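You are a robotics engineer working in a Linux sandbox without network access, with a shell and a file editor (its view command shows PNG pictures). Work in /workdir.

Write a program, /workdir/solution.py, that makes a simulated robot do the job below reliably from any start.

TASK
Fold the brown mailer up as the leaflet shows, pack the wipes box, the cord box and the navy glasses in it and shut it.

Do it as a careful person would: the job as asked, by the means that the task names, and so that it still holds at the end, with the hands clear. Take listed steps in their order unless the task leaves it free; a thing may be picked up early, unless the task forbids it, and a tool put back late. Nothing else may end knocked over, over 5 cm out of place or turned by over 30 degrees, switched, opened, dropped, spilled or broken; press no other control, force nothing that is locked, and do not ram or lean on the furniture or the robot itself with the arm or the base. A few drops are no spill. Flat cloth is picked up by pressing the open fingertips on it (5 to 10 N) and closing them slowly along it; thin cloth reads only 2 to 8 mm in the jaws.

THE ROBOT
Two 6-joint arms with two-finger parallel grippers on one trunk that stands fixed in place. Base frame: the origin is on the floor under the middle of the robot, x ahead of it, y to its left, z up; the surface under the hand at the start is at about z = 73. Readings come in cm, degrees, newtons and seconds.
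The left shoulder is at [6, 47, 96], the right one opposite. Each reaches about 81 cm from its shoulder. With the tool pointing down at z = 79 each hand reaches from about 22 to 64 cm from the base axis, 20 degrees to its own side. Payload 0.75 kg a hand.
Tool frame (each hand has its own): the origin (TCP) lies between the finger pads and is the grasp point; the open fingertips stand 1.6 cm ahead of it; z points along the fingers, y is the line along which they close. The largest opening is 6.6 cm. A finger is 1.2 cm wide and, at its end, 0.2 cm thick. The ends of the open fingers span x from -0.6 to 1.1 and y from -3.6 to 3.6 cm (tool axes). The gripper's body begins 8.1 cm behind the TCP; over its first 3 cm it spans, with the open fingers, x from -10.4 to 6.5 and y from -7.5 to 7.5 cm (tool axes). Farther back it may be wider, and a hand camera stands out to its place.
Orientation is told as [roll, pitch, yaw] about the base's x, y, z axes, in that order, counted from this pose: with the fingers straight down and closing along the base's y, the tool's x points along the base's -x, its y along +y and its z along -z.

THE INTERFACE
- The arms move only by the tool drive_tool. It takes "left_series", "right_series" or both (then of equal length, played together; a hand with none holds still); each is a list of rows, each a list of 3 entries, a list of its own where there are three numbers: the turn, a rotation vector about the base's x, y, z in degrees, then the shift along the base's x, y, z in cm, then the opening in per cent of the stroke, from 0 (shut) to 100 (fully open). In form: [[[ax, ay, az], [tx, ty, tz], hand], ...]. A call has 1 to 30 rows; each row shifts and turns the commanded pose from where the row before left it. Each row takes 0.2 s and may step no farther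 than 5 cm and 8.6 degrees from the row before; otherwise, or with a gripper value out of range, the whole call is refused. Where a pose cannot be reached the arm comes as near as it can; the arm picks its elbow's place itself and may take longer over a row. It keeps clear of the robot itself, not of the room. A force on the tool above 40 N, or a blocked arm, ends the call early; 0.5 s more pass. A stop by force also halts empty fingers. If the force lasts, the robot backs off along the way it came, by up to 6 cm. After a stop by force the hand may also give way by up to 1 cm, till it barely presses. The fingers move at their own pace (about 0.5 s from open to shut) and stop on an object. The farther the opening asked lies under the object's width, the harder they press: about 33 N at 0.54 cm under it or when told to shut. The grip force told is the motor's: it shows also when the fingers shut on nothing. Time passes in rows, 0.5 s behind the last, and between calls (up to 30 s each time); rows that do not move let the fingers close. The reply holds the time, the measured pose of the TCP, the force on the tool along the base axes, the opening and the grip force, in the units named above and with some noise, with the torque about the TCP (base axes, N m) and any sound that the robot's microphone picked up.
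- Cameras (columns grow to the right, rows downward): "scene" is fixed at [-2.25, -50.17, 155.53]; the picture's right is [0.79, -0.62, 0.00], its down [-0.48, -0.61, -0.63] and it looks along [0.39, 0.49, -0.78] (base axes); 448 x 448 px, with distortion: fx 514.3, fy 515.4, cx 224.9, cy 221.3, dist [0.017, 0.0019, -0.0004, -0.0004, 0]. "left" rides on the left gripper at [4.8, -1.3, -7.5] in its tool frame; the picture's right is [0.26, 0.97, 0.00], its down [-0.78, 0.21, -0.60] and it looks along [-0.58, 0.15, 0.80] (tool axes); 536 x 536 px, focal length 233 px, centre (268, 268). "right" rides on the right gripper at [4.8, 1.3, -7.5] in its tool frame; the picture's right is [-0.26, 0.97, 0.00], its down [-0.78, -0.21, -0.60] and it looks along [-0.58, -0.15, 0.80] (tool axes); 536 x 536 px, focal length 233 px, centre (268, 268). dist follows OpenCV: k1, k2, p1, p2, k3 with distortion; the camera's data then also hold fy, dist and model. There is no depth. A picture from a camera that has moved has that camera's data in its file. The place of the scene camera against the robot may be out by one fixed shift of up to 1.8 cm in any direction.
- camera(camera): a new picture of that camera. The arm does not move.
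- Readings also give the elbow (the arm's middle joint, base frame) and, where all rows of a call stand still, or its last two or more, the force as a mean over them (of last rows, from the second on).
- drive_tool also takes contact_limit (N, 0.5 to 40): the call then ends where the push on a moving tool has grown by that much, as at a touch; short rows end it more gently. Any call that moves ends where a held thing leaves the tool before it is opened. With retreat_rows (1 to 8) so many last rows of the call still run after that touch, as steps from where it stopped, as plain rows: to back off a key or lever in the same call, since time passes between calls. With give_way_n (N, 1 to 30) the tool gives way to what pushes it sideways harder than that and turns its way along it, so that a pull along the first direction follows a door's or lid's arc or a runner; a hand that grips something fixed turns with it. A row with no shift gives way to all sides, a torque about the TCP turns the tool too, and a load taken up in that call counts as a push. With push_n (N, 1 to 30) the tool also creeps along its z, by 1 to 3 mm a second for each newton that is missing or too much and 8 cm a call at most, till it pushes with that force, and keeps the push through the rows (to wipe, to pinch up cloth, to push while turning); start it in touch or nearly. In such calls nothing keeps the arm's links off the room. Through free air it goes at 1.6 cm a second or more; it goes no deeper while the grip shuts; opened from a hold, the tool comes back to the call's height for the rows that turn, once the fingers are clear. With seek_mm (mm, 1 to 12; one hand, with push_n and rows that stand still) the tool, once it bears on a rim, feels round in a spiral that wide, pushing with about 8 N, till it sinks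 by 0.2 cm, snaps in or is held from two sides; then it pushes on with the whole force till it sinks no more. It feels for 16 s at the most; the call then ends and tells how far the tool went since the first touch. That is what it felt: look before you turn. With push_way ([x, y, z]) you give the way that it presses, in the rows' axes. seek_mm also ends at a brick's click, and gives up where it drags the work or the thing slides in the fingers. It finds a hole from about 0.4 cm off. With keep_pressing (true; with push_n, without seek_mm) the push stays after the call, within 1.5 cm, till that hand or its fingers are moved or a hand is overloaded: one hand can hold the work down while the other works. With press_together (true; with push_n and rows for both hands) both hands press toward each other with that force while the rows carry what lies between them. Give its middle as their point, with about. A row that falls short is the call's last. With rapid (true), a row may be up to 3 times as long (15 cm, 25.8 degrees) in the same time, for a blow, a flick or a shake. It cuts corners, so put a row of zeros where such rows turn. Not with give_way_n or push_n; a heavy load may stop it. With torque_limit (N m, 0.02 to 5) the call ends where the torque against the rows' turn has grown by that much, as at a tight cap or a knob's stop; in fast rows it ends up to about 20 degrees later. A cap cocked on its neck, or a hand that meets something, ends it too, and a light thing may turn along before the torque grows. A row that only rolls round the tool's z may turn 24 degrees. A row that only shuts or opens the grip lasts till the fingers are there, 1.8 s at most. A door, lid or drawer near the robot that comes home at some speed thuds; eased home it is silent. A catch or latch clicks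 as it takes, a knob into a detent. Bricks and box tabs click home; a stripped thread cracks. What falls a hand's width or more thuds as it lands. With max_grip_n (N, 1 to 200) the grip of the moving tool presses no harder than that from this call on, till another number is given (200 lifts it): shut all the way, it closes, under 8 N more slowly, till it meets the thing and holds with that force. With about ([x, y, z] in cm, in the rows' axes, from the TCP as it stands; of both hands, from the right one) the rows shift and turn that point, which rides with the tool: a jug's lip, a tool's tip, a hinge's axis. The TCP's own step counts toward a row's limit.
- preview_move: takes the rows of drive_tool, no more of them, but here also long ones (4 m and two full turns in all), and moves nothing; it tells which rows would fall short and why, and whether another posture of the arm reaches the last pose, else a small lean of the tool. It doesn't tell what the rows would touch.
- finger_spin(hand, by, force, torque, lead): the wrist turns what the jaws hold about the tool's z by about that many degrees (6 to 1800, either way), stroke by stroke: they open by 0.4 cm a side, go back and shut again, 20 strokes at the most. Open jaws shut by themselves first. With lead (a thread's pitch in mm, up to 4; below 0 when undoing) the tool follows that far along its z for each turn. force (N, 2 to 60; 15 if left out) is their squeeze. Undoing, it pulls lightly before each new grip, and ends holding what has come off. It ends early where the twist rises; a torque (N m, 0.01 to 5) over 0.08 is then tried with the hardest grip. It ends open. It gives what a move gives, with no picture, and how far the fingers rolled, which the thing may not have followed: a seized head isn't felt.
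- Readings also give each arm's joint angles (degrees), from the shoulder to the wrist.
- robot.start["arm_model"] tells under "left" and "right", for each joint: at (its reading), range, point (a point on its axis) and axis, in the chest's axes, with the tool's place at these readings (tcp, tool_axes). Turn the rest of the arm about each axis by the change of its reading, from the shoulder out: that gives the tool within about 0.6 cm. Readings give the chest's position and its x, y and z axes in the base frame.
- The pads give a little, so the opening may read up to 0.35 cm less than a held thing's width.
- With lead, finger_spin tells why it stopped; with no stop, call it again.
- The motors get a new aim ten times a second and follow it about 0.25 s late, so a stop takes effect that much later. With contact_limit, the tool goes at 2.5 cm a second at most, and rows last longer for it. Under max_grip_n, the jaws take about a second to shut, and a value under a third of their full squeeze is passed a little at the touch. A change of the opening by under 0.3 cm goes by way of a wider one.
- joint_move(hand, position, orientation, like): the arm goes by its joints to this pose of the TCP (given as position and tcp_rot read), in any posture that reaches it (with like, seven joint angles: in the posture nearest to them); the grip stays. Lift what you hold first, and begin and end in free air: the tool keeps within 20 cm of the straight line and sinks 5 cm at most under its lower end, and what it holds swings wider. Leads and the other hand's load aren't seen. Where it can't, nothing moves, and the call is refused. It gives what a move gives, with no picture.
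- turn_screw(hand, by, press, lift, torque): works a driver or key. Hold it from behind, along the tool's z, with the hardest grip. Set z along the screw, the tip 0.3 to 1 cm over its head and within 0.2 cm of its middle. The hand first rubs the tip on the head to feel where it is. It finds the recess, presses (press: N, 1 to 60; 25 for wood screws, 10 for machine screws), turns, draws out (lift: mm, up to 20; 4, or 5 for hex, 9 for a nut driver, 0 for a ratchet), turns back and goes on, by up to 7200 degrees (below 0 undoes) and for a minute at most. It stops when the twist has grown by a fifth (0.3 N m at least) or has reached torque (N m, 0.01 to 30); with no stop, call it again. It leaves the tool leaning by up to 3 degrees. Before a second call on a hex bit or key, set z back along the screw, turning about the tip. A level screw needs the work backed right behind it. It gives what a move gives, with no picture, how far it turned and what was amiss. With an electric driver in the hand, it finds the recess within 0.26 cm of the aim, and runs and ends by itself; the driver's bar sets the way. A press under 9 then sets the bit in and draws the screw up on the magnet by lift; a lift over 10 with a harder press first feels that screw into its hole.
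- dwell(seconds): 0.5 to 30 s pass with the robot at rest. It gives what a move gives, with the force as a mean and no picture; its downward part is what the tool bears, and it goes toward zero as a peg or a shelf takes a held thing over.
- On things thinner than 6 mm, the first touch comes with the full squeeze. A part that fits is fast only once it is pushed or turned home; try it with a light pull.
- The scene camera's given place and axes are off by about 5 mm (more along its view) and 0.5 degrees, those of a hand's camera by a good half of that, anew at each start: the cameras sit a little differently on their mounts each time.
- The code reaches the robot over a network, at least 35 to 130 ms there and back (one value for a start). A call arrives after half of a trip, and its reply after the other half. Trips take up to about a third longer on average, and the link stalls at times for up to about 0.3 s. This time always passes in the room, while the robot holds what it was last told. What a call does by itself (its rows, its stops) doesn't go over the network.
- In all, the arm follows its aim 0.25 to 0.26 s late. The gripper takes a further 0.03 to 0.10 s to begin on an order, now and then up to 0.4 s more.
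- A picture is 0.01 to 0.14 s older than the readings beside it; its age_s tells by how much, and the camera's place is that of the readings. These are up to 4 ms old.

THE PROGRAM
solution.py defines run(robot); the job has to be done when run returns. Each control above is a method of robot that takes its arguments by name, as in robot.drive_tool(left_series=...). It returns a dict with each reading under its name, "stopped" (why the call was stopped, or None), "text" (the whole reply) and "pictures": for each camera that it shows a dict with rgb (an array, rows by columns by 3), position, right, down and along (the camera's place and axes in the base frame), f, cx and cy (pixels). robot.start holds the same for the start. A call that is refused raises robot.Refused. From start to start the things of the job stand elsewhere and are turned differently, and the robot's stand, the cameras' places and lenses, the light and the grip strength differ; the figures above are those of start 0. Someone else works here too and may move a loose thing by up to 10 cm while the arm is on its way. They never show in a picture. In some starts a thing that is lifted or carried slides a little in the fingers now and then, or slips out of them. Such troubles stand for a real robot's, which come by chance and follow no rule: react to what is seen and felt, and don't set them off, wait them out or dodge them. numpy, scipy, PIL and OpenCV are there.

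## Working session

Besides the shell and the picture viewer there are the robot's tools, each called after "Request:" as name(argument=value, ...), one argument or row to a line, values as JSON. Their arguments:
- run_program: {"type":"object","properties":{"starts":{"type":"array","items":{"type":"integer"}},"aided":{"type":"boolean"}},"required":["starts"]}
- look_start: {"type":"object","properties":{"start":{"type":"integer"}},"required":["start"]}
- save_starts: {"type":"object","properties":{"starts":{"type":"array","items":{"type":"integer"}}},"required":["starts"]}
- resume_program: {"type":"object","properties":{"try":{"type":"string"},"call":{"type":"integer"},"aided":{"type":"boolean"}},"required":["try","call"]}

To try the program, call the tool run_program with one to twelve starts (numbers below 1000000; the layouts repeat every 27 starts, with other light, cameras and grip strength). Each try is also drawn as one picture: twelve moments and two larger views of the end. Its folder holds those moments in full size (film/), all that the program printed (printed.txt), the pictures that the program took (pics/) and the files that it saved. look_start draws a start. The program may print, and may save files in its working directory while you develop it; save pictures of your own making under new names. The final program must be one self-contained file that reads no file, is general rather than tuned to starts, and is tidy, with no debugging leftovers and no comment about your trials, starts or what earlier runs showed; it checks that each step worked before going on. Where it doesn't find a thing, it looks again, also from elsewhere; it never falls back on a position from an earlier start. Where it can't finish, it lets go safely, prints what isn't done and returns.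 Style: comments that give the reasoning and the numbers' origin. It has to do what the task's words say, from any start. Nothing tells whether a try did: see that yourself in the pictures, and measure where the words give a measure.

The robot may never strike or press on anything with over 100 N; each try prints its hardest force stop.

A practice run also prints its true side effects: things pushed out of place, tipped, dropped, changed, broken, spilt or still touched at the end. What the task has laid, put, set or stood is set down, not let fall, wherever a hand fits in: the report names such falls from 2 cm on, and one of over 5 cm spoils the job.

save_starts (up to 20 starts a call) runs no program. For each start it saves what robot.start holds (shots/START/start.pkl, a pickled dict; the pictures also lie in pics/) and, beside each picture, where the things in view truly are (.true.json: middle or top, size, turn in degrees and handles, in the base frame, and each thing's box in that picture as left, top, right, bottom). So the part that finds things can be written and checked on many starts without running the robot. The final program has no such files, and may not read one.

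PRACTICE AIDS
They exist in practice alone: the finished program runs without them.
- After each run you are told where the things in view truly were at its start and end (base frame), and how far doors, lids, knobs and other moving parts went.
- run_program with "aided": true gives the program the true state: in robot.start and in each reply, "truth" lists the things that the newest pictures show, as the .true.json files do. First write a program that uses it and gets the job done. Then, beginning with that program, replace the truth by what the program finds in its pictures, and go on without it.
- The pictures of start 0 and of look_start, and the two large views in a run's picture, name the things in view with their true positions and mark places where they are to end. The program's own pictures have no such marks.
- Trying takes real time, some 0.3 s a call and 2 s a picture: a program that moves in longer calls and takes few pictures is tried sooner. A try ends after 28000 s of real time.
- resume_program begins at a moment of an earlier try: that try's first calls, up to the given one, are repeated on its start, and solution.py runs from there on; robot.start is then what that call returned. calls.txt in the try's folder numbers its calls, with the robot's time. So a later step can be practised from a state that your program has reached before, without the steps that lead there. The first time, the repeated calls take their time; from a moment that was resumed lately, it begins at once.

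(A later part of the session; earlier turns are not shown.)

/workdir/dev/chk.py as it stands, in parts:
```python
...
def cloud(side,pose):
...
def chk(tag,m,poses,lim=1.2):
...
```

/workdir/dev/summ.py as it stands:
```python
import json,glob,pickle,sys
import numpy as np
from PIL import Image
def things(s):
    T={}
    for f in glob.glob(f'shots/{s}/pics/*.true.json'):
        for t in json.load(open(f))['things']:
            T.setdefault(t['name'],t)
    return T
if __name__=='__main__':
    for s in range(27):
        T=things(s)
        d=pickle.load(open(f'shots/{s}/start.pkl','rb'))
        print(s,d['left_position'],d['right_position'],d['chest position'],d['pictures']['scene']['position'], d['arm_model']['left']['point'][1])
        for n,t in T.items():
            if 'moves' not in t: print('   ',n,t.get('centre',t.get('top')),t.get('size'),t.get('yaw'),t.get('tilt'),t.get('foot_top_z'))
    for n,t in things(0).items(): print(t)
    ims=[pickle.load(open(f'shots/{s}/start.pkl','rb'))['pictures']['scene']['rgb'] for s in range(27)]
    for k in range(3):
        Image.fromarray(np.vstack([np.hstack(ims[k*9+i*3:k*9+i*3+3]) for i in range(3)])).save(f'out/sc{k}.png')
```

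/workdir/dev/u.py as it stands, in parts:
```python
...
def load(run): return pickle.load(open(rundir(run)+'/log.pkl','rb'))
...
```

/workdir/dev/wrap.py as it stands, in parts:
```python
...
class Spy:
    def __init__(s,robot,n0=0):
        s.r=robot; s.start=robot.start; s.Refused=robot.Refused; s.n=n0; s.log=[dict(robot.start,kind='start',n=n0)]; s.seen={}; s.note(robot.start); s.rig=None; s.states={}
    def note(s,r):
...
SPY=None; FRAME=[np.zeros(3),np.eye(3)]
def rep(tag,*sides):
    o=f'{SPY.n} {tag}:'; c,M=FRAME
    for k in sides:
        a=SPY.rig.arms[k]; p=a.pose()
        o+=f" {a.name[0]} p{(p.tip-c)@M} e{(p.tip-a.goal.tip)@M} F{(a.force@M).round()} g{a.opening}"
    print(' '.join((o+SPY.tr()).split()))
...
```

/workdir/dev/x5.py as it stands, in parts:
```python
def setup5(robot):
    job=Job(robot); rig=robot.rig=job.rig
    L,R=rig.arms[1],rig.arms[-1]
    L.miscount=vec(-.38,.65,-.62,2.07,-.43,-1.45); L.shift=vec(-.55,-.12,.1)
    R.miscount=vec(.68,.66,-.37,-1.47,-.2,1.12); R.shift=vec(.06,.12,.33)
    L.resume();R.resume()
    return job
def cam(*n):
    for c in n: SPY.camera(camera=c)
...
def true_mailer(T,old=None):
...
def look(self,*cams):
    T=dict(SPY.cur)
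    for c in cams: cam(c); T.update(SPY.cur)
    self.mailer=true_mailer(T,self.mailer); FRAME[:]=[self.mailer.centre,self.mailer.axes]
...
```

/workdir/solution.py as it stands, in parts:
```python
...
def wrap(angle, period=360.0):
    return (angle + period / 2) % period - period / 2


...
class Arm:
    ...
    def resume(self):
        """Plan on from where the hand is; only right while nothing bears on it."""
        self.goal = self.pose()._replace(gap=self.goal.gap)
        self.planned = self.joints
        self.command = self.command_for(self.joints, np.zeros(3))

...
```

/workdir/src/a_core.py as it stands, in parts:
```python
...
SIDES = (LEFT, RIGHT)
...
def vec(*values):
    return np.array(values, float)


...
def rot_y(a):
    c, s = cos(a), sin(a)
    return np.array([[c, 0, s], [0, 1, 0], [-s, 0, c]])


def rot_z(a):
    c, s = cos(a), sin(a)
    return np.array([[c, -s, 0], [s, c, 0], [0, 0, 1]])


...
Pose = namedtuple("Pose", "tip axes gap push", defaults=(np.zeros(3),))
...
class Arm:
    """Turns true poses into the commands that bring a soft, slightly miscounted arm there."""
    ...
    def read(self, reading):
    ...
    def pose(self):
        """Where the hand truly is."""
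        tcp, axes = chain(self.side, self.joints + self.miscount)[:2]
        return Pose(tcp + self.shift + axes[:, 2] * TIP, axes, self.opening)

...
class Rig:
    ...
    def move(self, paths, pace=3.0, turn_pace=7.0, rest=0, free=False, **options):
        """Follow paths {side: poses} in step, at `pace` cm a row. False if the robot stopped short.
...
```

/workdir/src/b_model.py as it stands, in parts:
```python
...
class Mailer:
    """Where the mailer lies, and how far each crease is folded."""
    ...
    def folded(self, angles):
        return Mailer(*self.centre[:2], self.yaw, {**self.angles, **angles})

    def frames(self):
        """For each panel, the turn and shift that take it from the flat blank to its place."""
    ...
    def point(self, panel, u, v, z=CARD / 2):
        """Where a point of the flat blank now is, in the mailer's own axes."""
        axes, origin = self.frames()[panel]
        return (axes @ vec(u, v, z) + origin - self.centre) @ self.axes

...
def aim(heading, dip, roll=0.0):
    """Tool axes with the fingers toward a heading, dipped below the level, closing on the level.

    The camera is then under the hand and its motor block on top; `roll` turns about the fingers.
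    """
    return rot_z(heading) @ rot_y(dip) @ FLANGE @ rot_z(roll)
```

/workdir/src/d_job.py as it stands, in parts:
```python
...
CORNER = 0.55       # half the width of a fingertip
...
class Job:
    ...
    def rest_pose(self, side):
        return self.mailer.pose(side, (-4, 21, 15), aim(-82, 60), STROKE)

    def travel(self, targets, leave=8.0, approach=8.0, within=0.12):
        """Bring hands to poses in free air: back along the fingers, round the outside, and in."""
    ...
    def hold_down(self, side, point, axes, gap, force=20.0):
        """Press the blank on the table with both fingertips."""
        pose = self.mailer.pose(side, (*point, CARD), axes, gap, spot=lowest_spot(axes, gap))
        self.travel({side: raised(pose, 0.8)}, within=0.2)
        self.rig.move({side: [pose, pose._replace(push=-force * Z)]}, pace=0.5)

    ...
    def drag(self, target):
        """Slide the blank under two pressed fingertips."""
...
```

```bash
cd /workdir; head -8 runs/015_start5/printed.txt | cut -c1-330; cat > /tmp/a.py <<'E'
exec(open('dev/chk.py').read())
import pickle
for hd,dip,roll,z,x in pickle.load(open('runs/015_start5/res.pkl','rb')):
    pts,lab,q=cloud(1,Pose(vec(x,8,z),aim(hd,dip,roll),6.6))
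    d=np.c_[pts[:,0]-17.6,np.maximum(pts[:,2]-83.3,77.3-pts[:,2])]; D=np.linalg.norm(np.maximum(d,0),axis=1)+np.minimum(d.max(1),0)
    i=D.argmin(); print(hd,dip,roll,z,round(x,1),round(D[i],1),lab[i],pts[i])
E
python3 /tmp/a.py; python3 dev/summ.py 2>/dev/null | cut -c1-200 | head -30
```

```text
(-90, 80, 0, 73.2, 25.5) left hand would fall short: row 17, 18, 19, 20, 21, 22, 23, 24, 25, 26, 27, 28, 29, 30 (row 17: the arm would meet the robot's body; short by 0.7 cm and 0.0 degrees; no clear posture reaches the last pose from here)
(-90, 80, 0, 79, 23.4) ["row 20: the arm would meet the robot's body; short by 0.8 cm and 0.0 degrees"]
(-90, 60, 0, 73.2, 25.5) ["row 17: the arm would meet the robot's body; short by 0.7 cm and 0.0 degrees"]
(-90, 60, 0, 79, 24.1) ["row 19: the arm would meet the robot's body; short by 0.5 cm and 0.0 degrees"]
(-90, 45, 0, 73.2, 25.5) ["row 17: the arm would meet the robot's body; short by 0.7 cm and 0.0 degrees"]
(-90, 45, 0, 79, 24.1) ["row 19: the arm would meet the robot's body; short by 0.6 cm and 0.0 degrees"]
(-90, 30, 0, 73.2, 25.5) ["row 17: the arm would meet the robot's body; short by 0.7 cm and 0.0 degrees"]
(-90, 30, 0, 79, 25.5) ["row 17: the arm would meet the robot's body; short by 0.7 cm and 0.0 degrees"]
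-90 80 0 73.2 25.5 0.4 rail [18.   6.7 83.1]
-90 80 0 79 23.4 0.2 fin-1 [17.8 10.7 83.3]
-90 60 0 73.2 25.5 0.4 rail [18.  10.2 82.9]
-90 60 0 79 24.1 0.4 fin-1 [18.  13.6 83.4]
-90 45 0 73.2 25.5 0.4 rail [18.  12.6 82. ]
-90 45 0 79 24.1 0.3 rail [16.6 16.8 83.6]
-90 30 0 73.2 25.5 0.4 rail [18.  14.7 80.5]
-90 30 0 79 25.5 0.4 rail [18.  17.7 81.2]
0 90 0 73.2 24.1 -0.1 cam [17.5  5.8 81.9]
0 90 0 79 19.9 0.3 fin+1 [17.9 11.7 83.4]
0 80 0 73.2 26.2 0.2 cam [17.8  5.8 83. ]
0 80 0 79 20.6 0.1 fin+1 [17.7 11.9 83.4]
0 70 0 73.2 27.6 0.0 cam [17.6  5.8 81.4]
0 70 0 79 22.0 0.3 fin+1 [17.8 12.1 83.5]
0 100 0 73.2 22.0 -0.4 cam [17.   5.8 82.9]
0 100 0 79 19.2 0.5 fin+1 [18.1 11.8 83.2]
0 110 0 73.2 20.6 0.2 cam [17.7  6.  83.5]
0 110 0 79 19.2 1.1 tip [18.7 11.2 79.2]
0 90 180 73.2 22.0 0.5 block [11.2 10.1 83.8]
0 90 180 79 19.9 0.4 fin+1 [18.   4.  83.4]
0 70 180 73.2 33.2 0.4 block [17.9  9.8 83.5]
0 70 180 79 22.0 0.4 fin+1 [17.9  3.8 83.6]
0 50 180 73.2 34.6 -1.4 block [16.2 10.1 78.8]
0 50 180 79 35.3 0.0 block [17.6 10.1 83.3]
-110 45 0 73.2 23.4 0.3 rail [17.9 14.9 82. ]
-110 45 0 79 22.7 0.6 fin-1 [18.2 11.4 83. ]
-90 60 90 73.2 36.7 8.3 block [25.9 12.  83.1]
-90 60 90 79 20.6 0.2 rail [17.6 19.2 83.5]
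-90 60 -90 73.2 24.1 -0.1 cam [17.5 10.4 81.8]
-90 60 -90 79 20.6 0.2 rail [17.6 19.2 83.5]
0 [34.52, 7.09, 97.44] [46.26, -33.6, 100.81] [-0.01, 0.01, 95.99] [ -2.25 -50.17 155.53] [6.0, 47.0, 0.0]
    brown mailer [28.3, -6.7, 73.1] [19.6, 10.3, 0.3] -79.0 0 [73.0, 73.3]
    wipes box [59.6, -16.7, 73.8] [7.5, 5.0, 1.6] 110.0 0 [73.0, 74.6]
    brown mailer inside [28.7, -6.6, 73.3] [15.2, 7.6] -79.0 None None
    cord box [47.1, 19.2, 73.8] [7.0, 4.5, 1.6] -152.0 0 [73.0, 74.6]
    navy glasses [34.8, -34.4, 74.3] [13.7, 4.7, 1.6] 35.0 5 [72.9, 75.7]
1 [32.0, 15.09, 101.57] [38.83, -15.06, 96.62] [-0.01, 0.0, 96.0] [ 18.34  71.44 133.96] [6.0, 47.0, 0.0]
    brown mailer [31.5, 7.3, 73.1] [19.6, 10.3, 0.3] -117.0 0 [73.0, 73.3]
    wipes box [56.3, -20.2, 73.8] [7.5, 5.0, 1.6] 22.0 0 [73.0, 74.6]
    brown mailer inside [31.9, 7.1, 73.3] [15.2, 7.6] -117.0 None None
    cord box [53.8, 30.1, 73.8] [7.0, 4.5, 1.6] 8.0 0 [73.0, 74.6]
    navy glasses [35.1, -21.1, 74.3] [13.7, 4.7, 1.6] -18.0 5 [72.9, 75.7]
2 [37.92, 17.52, 97.88] [32.68, -13.19, 103.64] [-0.0, -0.0, 95.99] [ -66.5  -115.89  232.71] [6.0, 47.0, 0.0]
    brown mailer [30.1, 3.9, 73.1] [19.6, 10.3, 0.3] -81.0 0 [73.0, 73.3]
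    wipes box [48.2, -18.4, 73.8] [7.5, 5.0, 1.6] -102.0 0 [73.0, 74.6]
    brown mailer inside [30.5, 4.0, 73.3] [15.2, 7.6] -81.0 None None
    cord box [51.4, 30.1, 73.8] [7.0, 4.5, 1.6] -49.0 0 [73.0, 74.6]
    navy glasses [32.1, -28.5, 74.3] [13.7, 4.7, 1.6] 28.0 5 [72.9, 75.7]
3 [28.72, -1.34, 93.08] [30.17, -37.23, 100.4] [-0.0, -0.01, 96.01] [ 21.66 -80.28 134.58] [6.0, 47.0, 0.0]
    brown mailer [27.5, -12.6, 73.1] [19.6, 10.3, 0.3] -57.0 0 [73.0, 73.3]
    wipes box [51.7, -40.2, 73.8] [7.5, 5.0, 1.6] -166.0 0 [73.0, 74.6]
    brown mailer inside [27.8, -12.4, 73.3] [15.2, 7.6] -57.0 None None
    navy glasses [34.6, -40.8, 74.3] [13.7, 4.7, 1.6] -25.0 5 [72.9, 75.7]
4 [34.68, 6.41, 102.65] [33.4, -32.65, 99.44] [-0.02, 0.02, 95.99] [ 20.75  65.38 133.58] [6.0, 47.0, 0.0]
    brown mailer [37.3, -12.8, 73.1] [19.6, 10.3, 0.3] -51.0 0 [73.0, 73.3]
    wipes box [60.6, -25.8, 73.8] [7.5, 5.0, 1.6] 96.0 0 [73.0, 74.6]
    brown mailer inside [37.6, -12.6, 73.3] [15.2, 7.6] -51.0 None None
    cord box [60.7, 23.6, 73.8] [7.0, 4.5, 1.6] -169.0 0 [73.0, 74.6]
    navy glasses [37.2, -36.1, 74.3] [13.7, 4.7, 1.6] 5.0 5 [72.9, 75.7]
5 [34.22, 8.53, 97.02] [45.84, -29.03, 97.66] [0.01, 0.01, 96.0] [ 39.64  69.81 131.64] [6.0, 47.0, 0.0]
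```

```bash
cd /workdir; cat > /tmp/a.py <<'E'
exec(open('dev/chk.py').read())
m=Mailer(37,0,0)
for ax in [aim(-90,58,180),aim(-90,45),aim(0,85,180),aim(-45,70,180),aim(-90,70,-90)]:
  for a in (0,40):
    b=m.folded({'front':a})
    # front wall flat, rest raised: emulate by rotating
    piv=vec(-5.15,0,.15); R=rot_y(-a)
    b.axes=R; b.centre=m.centre+piv-R@piv
    e=piv+R@(vec(20.33,10.2,0)-piv)
    chk(f'{a}',b,{-1:m.pose(-1,(-7,2,.3),ax,0),1:m.pose(1,e,rot_z(22)@rot_y(10)@aim(-90,55),3,spot=(.55,1.5,0))})
for ax in [rot_z(22)@rot_y(20)@aim(-90,70),rot_z(22)@rot_y(25)@aim(-90,80),rot_z(22)@rot_y(20)@aim(-90,70,180),rot_z(22)@rot_y(10)@aim(-90,55,180),rot_z(10)@rot_y(10)@aim(-90,55,180),rot_z(10)@rot_y(5)@aim(-90,45)]:
  for a in(0,20,40):
    piv=vec(-5.15,0,.15); R=rot_y(-a);e=piv+R@(vec(20.33,10.2,0)-piv)
    print(a,cloud(1,m.pose(1,e,ax,3))[2].round(),end=' ')
  print()
E
python3 /tmp/a.py
```

```text
0: [r q[ 54 39 105 63 20 88]] [l q[-27 59 62 -43 45 65]] hands 18.9 rail/rail
40: [r q[ 54 39 105 63 20 88]] [l q[-31 33 78 -36 51 53]] hands 18.8 tip/rail
0: [r q[ 51 40 111 109 28 -141]] [l q[-27 59 62 -43 45 65]] hands 20.6 rail/rail
40: [r q[ 51 40 111 109 28 -141] rail/base=0.5 rail/outer=-1.0] [l q[-31 33 78 -36 51 53]] hands 19.6 fin-1/block
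0: [r q[ 64 46 79 -6 52 -113] block/slab=0.7] [l q[-27 59 62 -43 45 65]] hands 17.6 rail/rail
40: [r q[ 64 46 79 -6 52 -113] block/slab=0.7] [l q[-31 33 78 -36 51 53]] hands 16.1 rail/wrist
0: [r q[ 65 39 98 -16 25 -147] block/slab=0.2] [l q[-27 59 62 -43 45 65]] hands 19.4 rail/cam
40: [r q[ 65 39 98 -16 25 -147] block/slab=0.2] [l q[-31 33 78 -36 51 53]] hands 19.0 tip/cam
0: [r q[57 40 96 23 29 39]] [l q[-27 59 62 -43 45 65]] hands 16.2 rail/block
40: [r q[57 40 96 23 29 39]] [l q[-31 33 78 -36 51 53]] hands 15.7 tip/block
0 [-26.  82.  11. -28.  84.  40.] 20 [-27.  69.  23. -28.  86.  39.] 40 [-29.  48.  47. -28.  81.  39.] 
0 [-27.  82.  11. -25.  95.  38.] 20 [-28.  74.  11. -26. 102.  34.] 40 [-30.  67.  11. -27. 108.  29.] 
0 [ -26.   82.   11.  -28.   84. -140.] 20 [ -27.   69.   23.  -28.   86. -141.] 40 [ -29.   48.   47.  -28.   81. -141.] 
0 [ -26.   61.   59.  -42.   46. -115.] 20 [ -27.   49.   66.  -39.   50. -120.] 40 [ -29.   34.   76.  -37.   52. -125.] 
0 [ -25.   67.   46.  -40.   59. -109.] 20 [ -25.   54.   55.  -38.   62. -113.] 40 [ -27.   39.   68.  -38.   63. -116.] 
0 [-23.  62.  61. -57.  48.  91.] 20 [-24.  49.  69. -54.  51.  85.] 40 [-26.  35.  80. -52.  51.  81.] 
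```

```bash
cd /workdir; cat > dev/e13.py <<'E'
def main(robot):
    job=setup5(robot); job.look(); rig=job.rig
    job.drag(Mailer(37.0,0.5,0)); job.look('scene'); rep('drag')
    job.hold_down(-1,(-6.3,0.5),aim(-90,58,180),0,22)
    job.look(); m=job.mailer; rep('held',-1)
    axes = rot_z(22) @ rot_y(10) @ aim(-90, 55); spot=(CORNER,1.5,0); inward=rot_z(22)@-X
    edge=vec(20.45,9.9,0); piv=vec(-5.15,0,.15); F=12
    at=lambda p,push=(0,0,0): m.pose(1,p,axes,3,push,spot)
    st=edge-inward*.7
    job.travel({1:at(st+Z)})
    rig.move({1:[at(st+.1*Z),at(st+.1*Z,-7*Z)]},pace=.4); rep('touch',1)
    fl=(job.arms[1].pose().tip-at(st).tip)[2]
    rig.move({1:[at(edge+fl*Z,-2*Z),at(edge+fl*Z,F*inward-2*Z)]},pace=.35); rep('in',1)
    def arc(a,F=F,W=2):
        R=rot_y(-a); return at(piv+R@(edge-piv)+fl*Z,R@(F*inward+W*Z))
    rig.move({1:[arc(3),arc(8)]},pace=.35); rep('8',1,-1)
    for k in range(2): r=robot.dwell(seconds=5); job.arms[1].read(r); rep('dwell',1)
    for a in (14,20,26,32,38,44):
        rig.move({1:[arc(a)]},pace=.5); rep(str(a),1,-1)
    job.look('scene')
E
./mk e13
```

```text
(no output)
```

Request:
run_program(
  starts=[5],
  aided=true,
)

```text
start 5: the program ran to its end; ended at 51 s after 24 calls; force stops 0; side effects: order box front is still touched; picture: runs/016_start5/film.png
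truly, at the start (base frame, cm): brown mailer middle [33.8, 1.3, 73.1], turned -87.0 degrees; wipes box middle [56.7, -19.9, 73.8], turned 136.0 degrees; brown mailer inside top [34.2, 1.4, 73.3], turned -87.0 degrees; cord box middle [57.9, 21.3, 73.8], turned 0.0 degrees; navy glasses middle [33.9, -26.8, 74.3], turned -11.0 degrees; brown mailer left outer wall middle [33.1, 14.3, 73.1], turned to -0.0 degrees (shut 90.0, open 0.0); brown mailer left back ear middle [41.3, 13.5, 73.1], turned to 0.0 degrees (shut 90.0, open 0.0); brown mailer left wall top middle [32.9, 17.8, 73.1], turned to -0.0 degrees (shut 90.0, open 0.0); brown mailer back wall middle [42.1, 1.8, 73.1], turned to -0.0 degrees (shut 90.0, open 0.0); brown mailer left front ear middle [25.0, 12.6, 73.1], turned to -0.0 degrees (shut 90.0, open 0.0); brown mailer front wall middle [25.5, 0.9, 73.1], turned to -0.0 degrees (shut 90.0, open 0.0); navy glasses right temple middle [33.5, -25.9, 73.8], turned to 87.6 degrees (shut 88.0, open 0.0); brown mailer left inner wall middle [32.7, 21.2, 73.1], turned to -0.0 degrees (shut 90.0, open 0.0); navy glasses left temple middle [34.5, -26.0, 73.2], turned to 85.0 degrees (shut 85.0, open 0.0); brown mailer left lid wing middle [49.6, 13.2, 73.1], turned to 0.0 degrees (shut 90.0, open 0.0); orange sunglasses middle [39.6, -44.9, 73.9], turned -87.0 degrees
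truly, at the end (base frame, cm): brown mailer middle [36.5, 0.5, 73.2], turned -89.0 degrees; wipes box middle [56.7, -19.9, 73.8], turned 136.0 degrees; brown mailer inside top [36.9, 0.5, 73.3], turned -89.0 degrees; cord box middle [57.9, 21.3, 73.8], turned 0.0 degrees; navy glasses middle [33.9, -26.8, 74.3], turned -11.0 degrees; brown mailer front wall middle [28.3, 0.3, 73.1], turned to 0.2 degrees (shut 90.0, open 0.0); brown mailer right front ear middle [28.6, -11.4, 73.2], turned to 0.1 degrees (shut 90.0, open 0.0); brown mailer left front ear middle [28.2, 12.1, 73.2], turned to 0.0 degrees (shut 90.0, open 0.0); brown mailer right outer wall middle [36.8, -12.5, 73.2], turned to 0.5 degrees (shut 90.0, open 0.0); brown mailer back wall middle [44.9, 0.6, 73.2], turned to -0.5 degrees (shut 90.0, open 0.0); brown mailer left outer wall middle [36.3, 13.5, 73.2], turned to 0.5 degrees (shut 90.0, open 0.0); brown mailer right wall top middle [36.8, -16.0, 73.2], turned to -0.0 degrees (shut 90.0, open 0.0); brown mailer right back ear middle [44.9, -11.1, 73.2], turned to 0.0 degrees (shut 90.0, open 0.0); brown mailer left back ear middle [44.5, 12.4, 73.2], turned to 0.0 degrees (shut 90.0, open 0.0); brown mailer left wall top middle [36.3, 17.0, 73.2], turned to -0.0 degrees (shut 90.0, open 0.0); brown mailer left lid wing middle [52.8, 11.7, 73.2], turned to 0.7 degrees (shut 90.0, open 0.0)
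truly, parts that move: brown mailer left outer wall turns from 90 (shut) to 0 (open) degrees: -0 at the start, -0 to 0.5 on the way, 0.5 at the end; brown mailer left back ear turns from 90 (shut) to 0 (open) degrees: 0 at the start, 0 to 0 on the way, 0 at the end; brown mailer left wall top turns from 90 (shut) to 0 (open) degrees: -0 at the start, -0 to -0 on the way, -0 at the end; brown mailer back wall turns from 90 (shut) to 0 (open) degrees: -0 at the start, -0.5 to 9.4 on the way, -0.5 at the end; brown mailer left front ear turns from 90 (shut) to 0 (open) degrees: -0 at the start, -0 to -0 on the way, 0 at the end; brown mailer front wall turns from 90 (shut) to 0 (open) degrees: -0 at the start, -0 to 4.1 on the way, 0.2 at the end; navy glasses right temple turns from 88 (shut) to 0 (open) degrees: 87.6 at the start, 87.6 to 87.6 on the way, 87.6 at the end; brown mailer left inner wall turns from 90 (shut) to 0 (open) degrees: -0 at the start, -0 to -0 on the way, -0 at the end
5 drag: | M[36.6, 0.4, 73.2] 1 t0
9 held: r p[-6.45 -0.11 0.41] e[-0.15 -0.08 -0.18] F[-2. -3. 20.] g0.0 | M[36.6, 0.4, 73.1] 1 t0
13 touch: l p[19.96 9.27 0.58] e[ 0.01 0.06 -0.09] F[-2. 2. 8.] g2.95 | M[36.6, 0.4, 73.1] 1 t0
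14 in: l p[19. 9.04 0.64] e[-0.3 0.09 0.06] F[9. 3. 3.] g3.15 | M[36.6, 0.4, 73.2] 1 t0
15 8: l p[18.69 9.14 3.64] e[-0.38 0.19 -0.5 ] F[10. 3. -1.] g3.15 r p[-6.51 -0.08 0.4 ] e[-0.21 -0.05 -0.19] F[-2. -6. 22.] g0.0 | M[36.6, 0.5, 73.3] 1 t2 bw=5 fw=2 llw=2 l=4
16 dwell: l p[18.63 9.1 3.76] e[-0.44 0.15 -0.38] F[11. 3. -1.] g3.2 | M[36.5, 0.5, 73.3] 1 t2 bw=5 fw=2 llw=2 l=5
17 dwell: l p[18.61 9.06 3.86] e[-0.46 0.11 -0.28] F[11. 4. -0.] g3.2 | M[36.5, 0.5, 73.3] 1 t2 bw=6 fw=2 llw=2 l=5
18 14: l p[18.13 9.06 6.16] e[-0.44 0.11 -0.61] F[10. 2. -0.] g3.15 r p[-6.55 -0.08 0.4 ] e[-0.25 -0.05 -0.19] F[-3. -5. 23.] g0.0 | M[36.5, 0.5, 73.5] 1 t4 bw=9 fw=4 llw=4 l=8
19 20: l p[13.55 5.63 7.88] e[-4.26 -3.32 -1.46] F[ 3. -2. -1.] g3.0 r p[-6.54 -0.07 0.39] e[-0.24 -0.04 -0.2 ] F[-2. -5. 21.] g0.0 | M[36.5, 0.5, 73.2] 1 t0
20 26: l p[13.17 6.28 10.31] e[-3.61 -2.67 -1.5 ] F[ 2. -2. -2.] g3.0 r p[-6.54 -0.07 0.39] e[-0.24 -0.04 -0.2 ] F[-2. -5. 21.] g0.0 | M[36.5, 0.5, 73.2] 1 t0
21 32: l p[12.02 6.51 12.53] e[-3.47 -2.44 -1.64] F[ 3. -2. -2.] g3.0 r p[-6.54 -0.07 0.39] e[-0.24 -0.04 -0.2 ] F[-2. -5. 22.] g0.0 | M[36.5, 0.5, 73.2] 1 t0
22 38: l p[10.7 6.83 14.6 ] e[-3.26 -2.12 -1.78] F[ 2. -2. -0.] g3.0 r p[-6.54 -0.06 0.39] e[-0.24 -0.03 -0.2 ] F[-2. -6. 22.] g0.0 | M[36.5, 0.5, 73.2] 1 t0
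23 44: l p[ 9.13 7.06 16.63] e[-3.09 -1.89 -1.77] F[ 3. -2. -0.] g3.0 r p[-6.54 -0.06 0.39] e[-0.24 -0.03 -0.2 ] F[-2. -5. 22.] g0.0 | M[36.5, 0.5, 73.2] 1 t0
```

```bash
cd /workdir; head -8 runs/016_start5/printed.txt
```

```text
5 drag: | M[36.6, 0.4, 73.2] 1 t0
9 held: r p[-6.45 -0.11 0.41] e[-0.15 -0.08 -0.18] F[-2. -3. 20.] g0.0 | M[36.6, 0.4, 73.1] 1 t0
13 touch: l p[19.96 9.27 0.58] e[ 0.01 0.06 -0.09] F[-2. 2. 8.] g2.95 | M[36.6, 0.4, 73.1] 1 t0
14 in: l p[19. 9.04 0.64] e[-0.3 0.09 0.06] F[9. 3. 3.] g3.15 | M[36.6, 0.4, 73.2] 1 t0
15 8: l p[18.69 9.14 3.64] e[-0.38 0.19 -0.5 ] F[10. 3. -1.] g3.15 r p[-6.51 -0.08 0.4 ] e[-0.21 -0.05 -0.19] F[-2. -6. 22.] g0.0 | M[36.6, 0.5, 73.3] 1 t2 bw=5 fw=2 llw=2 l=4
16 dwell: l p[18.63 9.1 3.76] e[-0.44 0.15 -0.38] F[11. 3. -1.] g3.2 | M[36.5, 0.5, 73.3] 1 t2 bw=5 fw=2 llw=2 l=5
17 dwell: l p[18.61 9.06 3.86] e[-0.46 0.11 -0.28] F[11. 4. -0.] g3.2 | M[36.5, 0.5, 73.3] 1 t2 bw=6 fw=2 llw=2 l=5
18 14: l p[18.13 9.06 6.16] e[-0.44 0.11 -0.61] F[10. 2. -0.] g3.15 r p[-6.55 -0.08 0.4 ] e[-0.25 -0.05 -0.19] F[-3. -5. 23.] g0.0 | M[36.5, 0.5, 73.5] 1 t4 bw=9 fw=4 llw=4 l=8
```

```bash
cd /workdir; cat > dev/an.py <<'E'
exec(open('/workdir/dev/chk.py').read())
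import pickle
class Job: pass
exec(open('/workdir/dev/x5.py').read())
np.set_printoptions(precision=2,suppress=True,linewidth=200)
def replay(run):
    log=pickle.load(open(glob.glob('/workdir/runs/%03d_*/log.pkl'%run)[0],'rb'))
    arms={s:Arm(s,log[0]) for s in SIDES}; L,R=arms[1],arms[-1]
    L.miscount=vec(-.38,.65,-.62,2.07,-.43,-1.45); L.shift=vec(-.55,-.12,.1)
    R.miscount=vec(.68,.66,-.37,-1.47,-.2,1.12); R.shift=vec(.06,.12,.33)
    m=None
    for r in log:
        T={q['name']:q for q in r.get('truth') or []}
        m=true_mailer(T,m)
        if r['kind']!='camera':
            for a in arms.values(): a.read(r)
        yield r,T,m,arms
E
cat > /tmp/a.py <<'E'
exec(open('dev/an.py').read())
for run in(16,14):
  for r,T,m,arms in replay(run):
    if 12<=r['n']<=(18 if run==16 else 14):
        w=T['brown mailer left lid wing']; p=arms[1].pose(); c=p.tip+p.axes@vec(.55,p.gap/2,0)
        b=m.folded({}); piv=vec(-5.15,0,.15); R=rot_y(-m.angles['front']); b.centre=m.centre+m.axes@(piv-R@piv); b.axes=m.axes@R
        A,o=b.frames()['wing',1]
        print(r['n'],[m.angles[k] for k in('front','back','lid',('wing',1))],'corner in wing',(c-o)@A, 'other',(p.tip+p.axes@vec(.55,-p.gap/2,0)-o)@A,w['centre'],w.get('pivot'))
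print(w)
E
python3 /tmp/a.py
```

```text
12 [0.0, -0.0, -0.0, 0.1] corner in wing [21.08 10.22  0.83] other [18.35  9.1   1.35] [52.9, 11.7, 73.2] [52.8, 9.4, 73.2]
13 [0.0, -0.0, -0.0, 0.1] corner in wing [21.1  10.19  0.02] other [18.39  9.11  0.52] [52.9, 11.7, 73.2] [52.8, 9.4, 73.2]
14 [0.0, -0.0, -0.0, 0.1] corner in wing [20.24  9.98  0.06] other [17.34  8.87  0.6 ] [52.9, 11.7, 73.2] [52.8, 9.4, 73.2]
15 [2.3, 5.2, 4.0, 1.7] corner in wing [20.23  9.98  0.03] other [17.51  8.88  1.19] [52.6, 11.8, 75.4] [52.5, 9.5, 75.3]
16 [2.3, 5.3, 4.6, 1.7] corner in wing [20.22 10.02  0.03] other [17.48  8.89  1.24] [52.6, 11.8, 75.5] [52.5, 9.5, 75.4]
17 [2.3, 5.5, 4.8, 1.7] corner in wing [20.22  9.99  0.05] other [17.49  8.87  1.28] [52.6, 11.7, 75.6] [52.5, 9.4, 75.5]
18 [4.1, 9.4, 8.0, 3.6] corner in wing [20.31  9.91  0.04] other [17.84  8.9   1.7 ] [52.2, 11.7, 77.3] [52.1, 9.4, 77.1]
12 [0.1, -0.0, 0.0, 0.1] corner in wing [20.93 10.53 -0.03] other [18.21  9.42  0.49] [53.1, 12.1, 73.2] [53.0, 9.8, 73.2]
13 [0.1, -0.0, 0.0, 0.1] corner in wing [20.14 10.34 -0.01] other [17.31  9.19  0.54] [53.1, 12.1, 73.2] [53.0, 9.8, 73.2]
14 [0.1, 9.9, 7.7, 4.3] corner in wing [20.14 10.17  0.05] other [17.6   9.16  1.54] [52.4, 12.4, 75.9] [52.3, 10.1, 75.7]
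{'name': 'brown mailer left lid wing', 'centre': [52.4, 12.4, 75.9], 'handles': [[53.1, 14.7, 76.4]], 'moves': 'turns', 'axis': [0.95, 0.03, 0.3], 'pivot': [52.3, 10.1, 75.7], 'now': 4.3, 'shut_open': [90.0, 0.0]}
```

```bash
cd /workdir; cat > mk <<'E'
#!/bin/bash
# mk eNN [RUN_START CALL]
cat src/[a-y]_*.py dev/wrap.py dev/x5.py dev/$1.py > solution.py
if [ -n "$2" ]; then python3 - "$2" "$3" >> solution.py <<'P'
import sys,pickle,glob,base64,zlib
r=(sys.argv[1]+'_*').split('_'); n=int(sys.argv[2])
S=pickle.load(open(glob.glob('runs/%03d_start%s/states.pkl'%(int(r[0]),r[1]))[0],'rb'))
print(f'N0={n}\nSTATE={base64.b64encode(zlib.compress(S[n]))!r}' if n in S else f'N0={n}')
if n not in S: print('NO STATE',sorted(S),file=sys.stderr)
P
fi
python3 -c "compile(open('solution.py').read(),'s','exec')"
E
python3 - <<'E'
s=open('dev/wrap.py').read()
s=s.replace("def rep(tag,*sides):\n","""def snap():
    j=SPY.job
    if j: SPY.states[SPY.n]=pickle.dumps(({k:a.__dict__ for k,a in j.arms.items()},j.mailer.__dict__ if j.mailer else None,{k:v for k,v in j.__dict__.items() if isinstance(v,(int,float,str,list,set))}))
def restore(j):
    SPY.job=j
    if 'STATE' not in globals(): return False
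    A,M,O=pickle.loads(zlib.decompress(base64.b64decode(STATE)))
    for k in A: j.arms[k].__dict__.update(A[k]); j.arms[k].goal=Pose(*j.arms[k].goal)
    if M: j.mailer=Mailer(0,0,0); j.mailer.__dict__.update(M); FRAME[:]=[j.mailer.centre,j.mailer.axes]
    j.__dict__.update(O); return True
Pose.__reduce__=lambda s:(tuple,(list(s),))
def rep(tag,*sides):
    snap()
""").replace("s.rig=None;","s.rig=None; s.job=None;")
open('dev/wrap.py','w').write(s)
s=open('dev/x5.py').read()
s=s.replace("    L.resume();R.resume()\n","    L.resume();R.resume(); restore(job)\n")
open('dev/x5.py','w').write(s)
s=open('dev/e13.py').read()
s=s.replace("""    job.drag(Mailer(37.0,0.5,0)); job.look('scene'); rep('drag')
    job.hold_down(-1,(-6.3,0.5),aim(-90,58,180),0,22)
""","").replace("    for k in range(2): r=robot.dwell(seconds=5); job.arms[1].read(r); rep('dwell',1)\n","")
s=s.replace("""(14,20,26,32,38,44):
        rig.move({1:[arc(a)]},pace=.5); rep(str(a),1,-1)
    job.look('scene')""","""range(13,26):
        rig.move({1:[arc(a)]},pace=.5); rep(str(a),1)
        if a==14: cam('right','left')
        if np.linalg.norm(job.arms[1].pose().tip-job.arms[1].goal.tip)>2: break
    cam('right','left')""")
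open('dev/e13.py','w').write(s)
E
./mk e13 16 9
```

```text
NO STATE []
```

Request:
resume_program(
  try="016_start5",
  call=9,
  aided=true,
)

```text
start 5: the program ran to its end; ended at 34 s after 16 calls; force stops 0; side effects: order box front is still touched; picture: runs/017_start5/film.png
truly, at the start (base frame, cm): brown mailer middle [33.8, 1.3, 73.1], turned -87.0 degrees; wipes box middle [56.7, -19.9, 73.8], turned 136.0 degrees; brown mailer inside top [34.2, 1.4, 73.3], turned -87.0 degrees; cord box middle [57.9, 21.3, 73.8], turned 0.0 degrees; navy glasses middle [33.9, -26.8, 74.3], turned -11.0 degrees; brown mailer left outer wall middle [33.1, 14.3, 73.1], turned to -0.0 degrees (shut 90.0, open 0.0); brown mailer left back ear middle [41.3, 13.5, 73.1], turned to 0.0 degrees (shut 90.0, open 0.0); brown mailer left wall top middle [32.9, 17.8, 73.1], turned to -0.0 degrees (shut 90.0, open 0.0); brown mailer back wall middle [42.1, 1.8, 73.1], turned to -0.0 degrees (shut 90.0, open 0.0); brown mailer left front ear middle [25.0, 12.6, 73.1], turned to -0.0 degrees (shut 90.0, open 0.0); brown mailer front wall middle [25.5, 0.9, 73.1], turned to -0.0 degrees (shut 90.0, open 0.0); navy glasses right temple middle [33.5, -25.9, 73.8], turned to 87.6 degrees (shut 88.0, open 0.0); brown mailer left inner wall middle [32.7, 21.2, 73.1], turned to -0.0 degrees (shut 90.0, open 0.0); navy glasses left temple middle [34.5, -26.0, 73.2], turned to 85.0 degrees (shut 85.0, open 0.0); brown mailer left lid wing middle [49.6, 13.2, 73.1], turned to 0.0 degrees (shut 90.0, open 0.0); orange sunglasses middle [39.6, -44.9, 73.9], turned -87.0 degrees
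truly, at the end (base frame, cm): brown mailer middle [36.6, 0.5, 73.1], turned -89.0 degrees; wipes box middle [56.7, -19.9, 73.8], turned 136.0 degrees; brown mailer inside top [37.0, 0.5, 73.3], turned -89.0 degrees; cord box middle [57.9, 21.3, 73.8], turned 0.0 degrees; navy glasses middle [33.9, -26.8, 74.3], turned -11.0 degrees; brown mailer front wall middle [28.3, 0.3, 73.1], turned to 0.0 degrees (shut 90.0, open 0.0); brown mailer left lid wing middle [52.8, 11.8, 73.2], turned to 0.7 degrees (shut 90.0, open 0.0); brown mailer lid middle [53.0, 0.8, 73.2], turned to 0.4 degrees (shut 90.0, open 0.0); brown mailer right front ear middle [28.6, -11.4, 73.2], turned to 0.0 degrees (shut 90.0, open 0.0); brown mailer left back ear middle [44.5, 12.4, 73.2], turned to 0.0 degrees (shut 90.0, open 0.0); brown mailer back wall middle [44.9, 0.6, 73.2], turned to -0.0 degrees (shut 90.0, open 0.0); brown mailer left front ear middle [28.2, 12.1, 73.2], turned to 0.0 degrees (shut 90.0, open 0.0); brown mailer right outer wall middle [36.8, -12.5, 73.2], turned to 0.5 degrees (shut 90.0, open 0.0); brown mailer tuck flap middle [60.8, 0.9, 73.3], turned to 1.4 degrees (shut 90.0, open 0.0); brown mailer left outer wall middle [36.3, 13.5, 73.2], turned to 0.4 degrees (shut 90.0, open 0.0); brown mailer right wall top middle [36.9, -16.0, 73.2], turned to -0.0 degrees (shut 90.0, open 0.0)
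truly, parts that move: brown mailer left outer wall turns from 90 (shut) to 0 (open) degrees: -0 at the start, -0 to 0.6 on the way, 0.4 at the end; brown mailer left back ear turns from 90 (shut) to 0 (open) degrees: 0 at the start, 0 to 0 on the way, 0 at the end; brown mailer left wall top turns from 90 (shut) to 0 (open) degrees: -0 at the start, -0 to -0 on the way, -0 at the end; brown mailer back wall turns from 90 (shut) to 0 (open) degrees: -0 at the start, -0 to 12.1 on the way, -0 at the end; brown mailer left front ear turns from 90 (shut) to 0 (open) degrees: -0 at the start, -0 to -0 on the way, 0 at the end; brown mailer front wall turns from 90 (shut) to 0 (open) degrees: -0 at the start, -0 to 4.7 on the way, 0 at the end; navy glasses right temple turns from 88 (shut) to 0 (open) degrees: 87.6 at the start, 87.6 to 87.6 on the way, 87.6 at the end; brown mailer left inner wall turns from 90 (shut) to 0 (open) degrees: -0 at the start, -0 to -0 on the way, -0 at the end
9 held: r p[-6.47 -0.12 0.4 ] e[0. 0. 0.] F[-1. -4. 21.] g0.0 | M[36.6, 0.4, 73.1] 1 t0
13 touch: l p[19.93 9.3 0.59] e[-0.02 0.09 -0.08] F[-5. 5. 10.] g2.95 | M[36.6, 0.4, 73.1] 1 t0
14 in: l p[19. 8.98 0.64] e[-0.3 0.03 0.05] F[9. 3. 4.] g3.15 | M[36.6, 0.4, 73.2] 1 t0
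15 8: l p[18.68 9.08 3.66] e[-0.39 0.13 -0.49] F[12. 3. -2.] g3.17 r p[-6.51 -0.08 0.38] e[-0.04 0.04 -0.02] F[-3. -6. 23.] g0.0 | M[36.6, 0.5, 73.3] 1 t2 bw=6 fw=2 llw=2 l=5
16 13: l p[18.24 9.09 5.72] e[-0.44 0.14 -0.62] F[11. 3. -1.] g3.15 | M[36.6, 0.5, 73.4] 1 t3 bw=9 fw=3 llw=3 l=8
17 14: l p[18.05 9.08 6.26] e[-0.52 0.13 -0.53] F[10. 2. -0.] g3.15 | M[36.6, 0.5, 73.5] 1 t3 bw=10 fw=4 llw=4 l=9
20 15: l p[17.95 9.09 6.56] e[-0.52 0.14 -0.66] F[11. 2. 0.] g3.15 | M[36.5, 0.5, 73.5] 1 t4 bw=11 fw=4 llw=4 l=10
21 16: l p[17.83 9.07 7. ] e[-0.52 0.12 -0.65] F[10. 3. 1.] g3.15 | M[36.5, 0.5, 73.5] 1 t4 bw=11 fw=4 llw=4 l=10
22 17: l p[17.66 9.07 7.48] e[-0.57 0.12 -0.6 ] F[10. 3. 0.] g3.15 | M[36.5, 0.5, 73.6] 1 t5 bw=12 fw=5 llw=5 l=11
23 18: l p[13.88 5.61 7.41] e[-4.21 -3.33 -1.1 ] F[ 2. -2. 0.] g3.0 | M[36.6, 0.5, 73.1] 1 t0 tf=1
```

```bash
cd /workdir; sed -i 's/for run in(16,14)/for run in(17,)/; s/12<=r\[.n.\]<=(18 if run==16 else 14)/14<=r["n"]<=22 and r["kind"]!="camera"/' /tmp/a.py; python3 /tmp/a.py | cut -c1-100; python3 dev/mont.py l 3: 2 500
```

```text
14 [0.0, -0.0, -0.0, -0.0] corner in wing [20.23  9.92  0.06] other [17.34  8.79  0.61] [52.9, 11.7,
15 [1.8, 5.5, 4.6, 2.1] corner in wing [20.25  9.92  0.08] other [17.53  8.83  1.29] [52.6, 11.8, 75
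16 [3.4, 9.0, 7.8, 3.4] corner in wing [20.24  9.99  0.05] other [17.73  8.95  1.66] [52.3, 11.8, 76
17 [3.5, 10.1, 9.1, 4.0] corner in wing [20.24  9.97  0.07] other [17.8   8.97  1.8 ] [52.1, 11.8, 7
20 [3.8, 10.6, 9.5, 4.2] corner in wing [20.25  9.99  0.06] other [17.85  8.99  1.83] [52.1, 11.8, 7
21 [4.4, 11.1, 9.8, 4.4] corner in wing [20.27  9.97  0.07] other [17.91  8.99  1.91] [52.0, 11.8, 7
22 [4.7, 12.1, 10.7, 4.8] corner in wing [20.28  9.97  0.04] other [17.99  9.01  1.98] [51.8, 11.8, 
{'name': 'brown mailer left lid wing', 'centre': [51.8, 11.8, 78.3], 'handles': [[52.6, 14.1, 78.9]]
runs/017_start5 1
```

View /workdir/out/m.png

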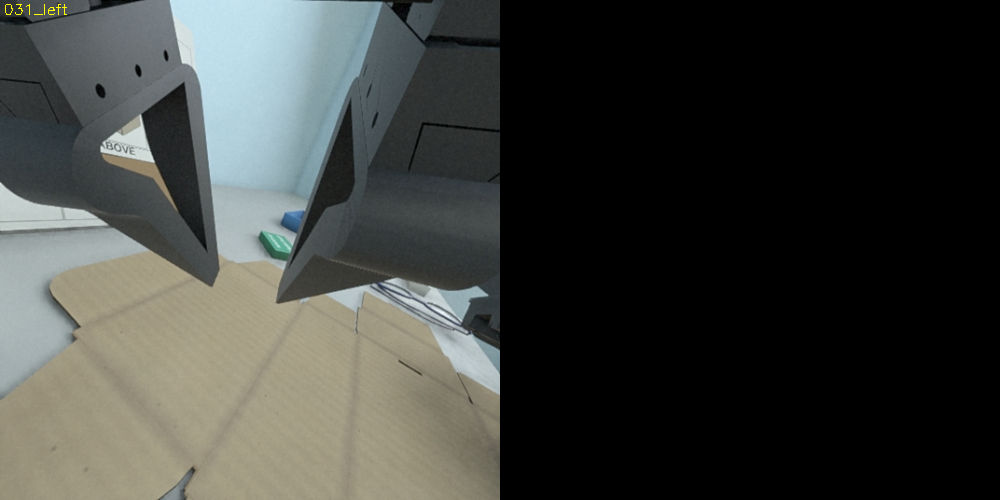

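```bash
cd /workdir; python3 dev/mont.py l :2 2 640
```

```text
runs/017_start5 2
```

View /workdir/out/m.png

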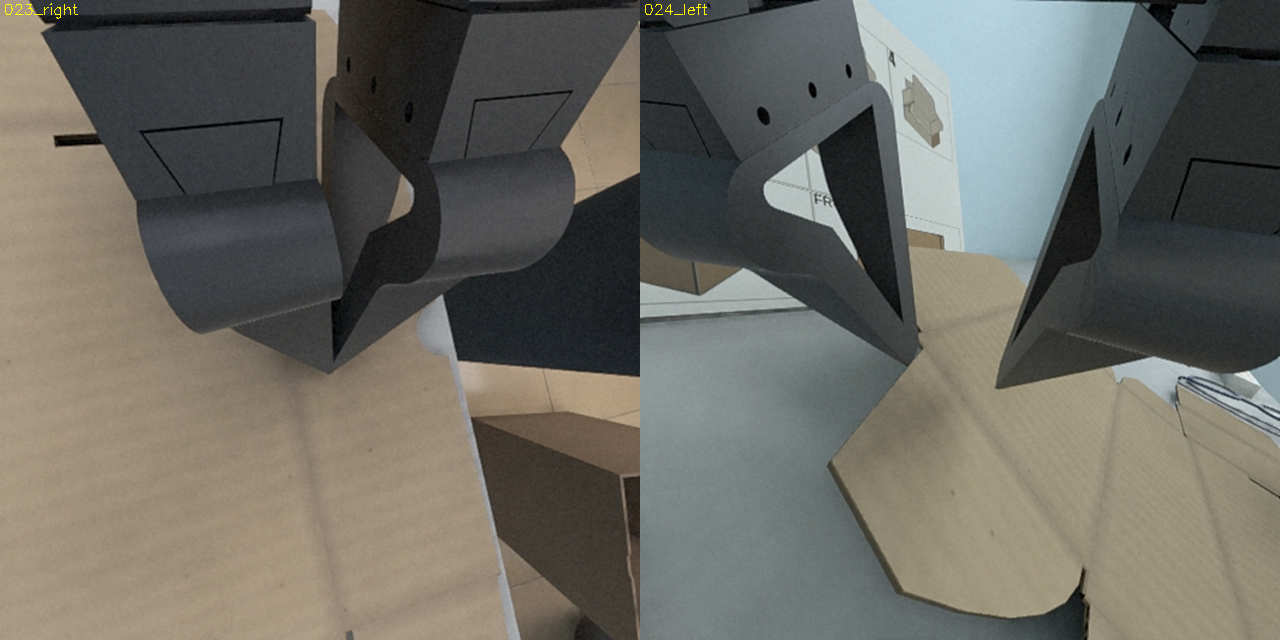

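```bash
cd /workdir; cat > dev/e14.py <<'E'
def lift(job,side,panel,crease,edge,inward,axes,spot,gap,F,angles,W=2.5):
    m=job.mailer; rig=job.rig; arm=job.arms[side]
    at=lambda p,push=(0,0,0): m.pose(side,p,axes,gap,push,spot)
    st=edge-inward*.7
    job.travel({side:at(st+Z)},leave=3,approach=4)
    rig.move({side:[at(st+.1*Z),at(st+.1*Z,-7*Z)]},pace=.4); rep('touch',side)
    fl=(arm.pose().tip-at(st).tip)[2]
    rig.move({side:[at(edge+fl*Z,-2*Z),at(edge+fl*Z,F*inward-2*Z)]},pace=.35); rep('in',side)
    def arc(a,F=F,W=W):
        b=Mailer(0,0,0,{crease:a}); p=b.point(panel,*edge); R=b.frames()[panel][0]
        return at(p+fl*Z,R@(F*inward+W*Z))
    for a in angles:
        rig.move({side:[arc(a-3),arc(a)]},pace=.4); rep(str(a),side)
        if np.linalg.norm(arm.pose().tip-arm.goal.tip)>2: break
    p=arc(a,0,0); rig.move({side:[p,p._replace(tip=p.tip-m.axes@inward*2)]},pace=1,free=True); rep('off')
def main(robot):
    job=setup5(robot); job.look(); rig=job.rig
    job.hold_down(-1,(10,-1),aim(-90,58,180),0,24)
    job.look(); rep('held',-1)
    lift(job,1,'lid','lid',vec(20.4,9.9,0),rot_z(22)@-X,rot_z(22) @ rot_y(10) @ aim(-90, 55),(CORNER,1.5,0),3,11,(8,16,24,32,40))
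    job.travel({1:job.rest_pose(1)},approach=0,within=3)
    job.hold_down(-1,(-3.5,1),aim(-90,58,180),0,24)
    job.look('scene'); rep('held',-1)
    lift(job,1,'front','front',vec(-11.43,5,0),X,rot_y(-6)@aim(-90,70,180),(-CORNER,3.3,0),6.6,14,(8,16,24,32,40,50,60))
    job.look('scene')
E
./mk e14 16 5; cat > p <<'E'
#!/bin/bash
cat $(ls -d runs/* | sort | tail -${2:-1} | sed 's/$/\/printed.txt/') | head -${1:-200} | cut -c1-${3:-210}
E
chmod +x p
```

```text
NO STATE []
```

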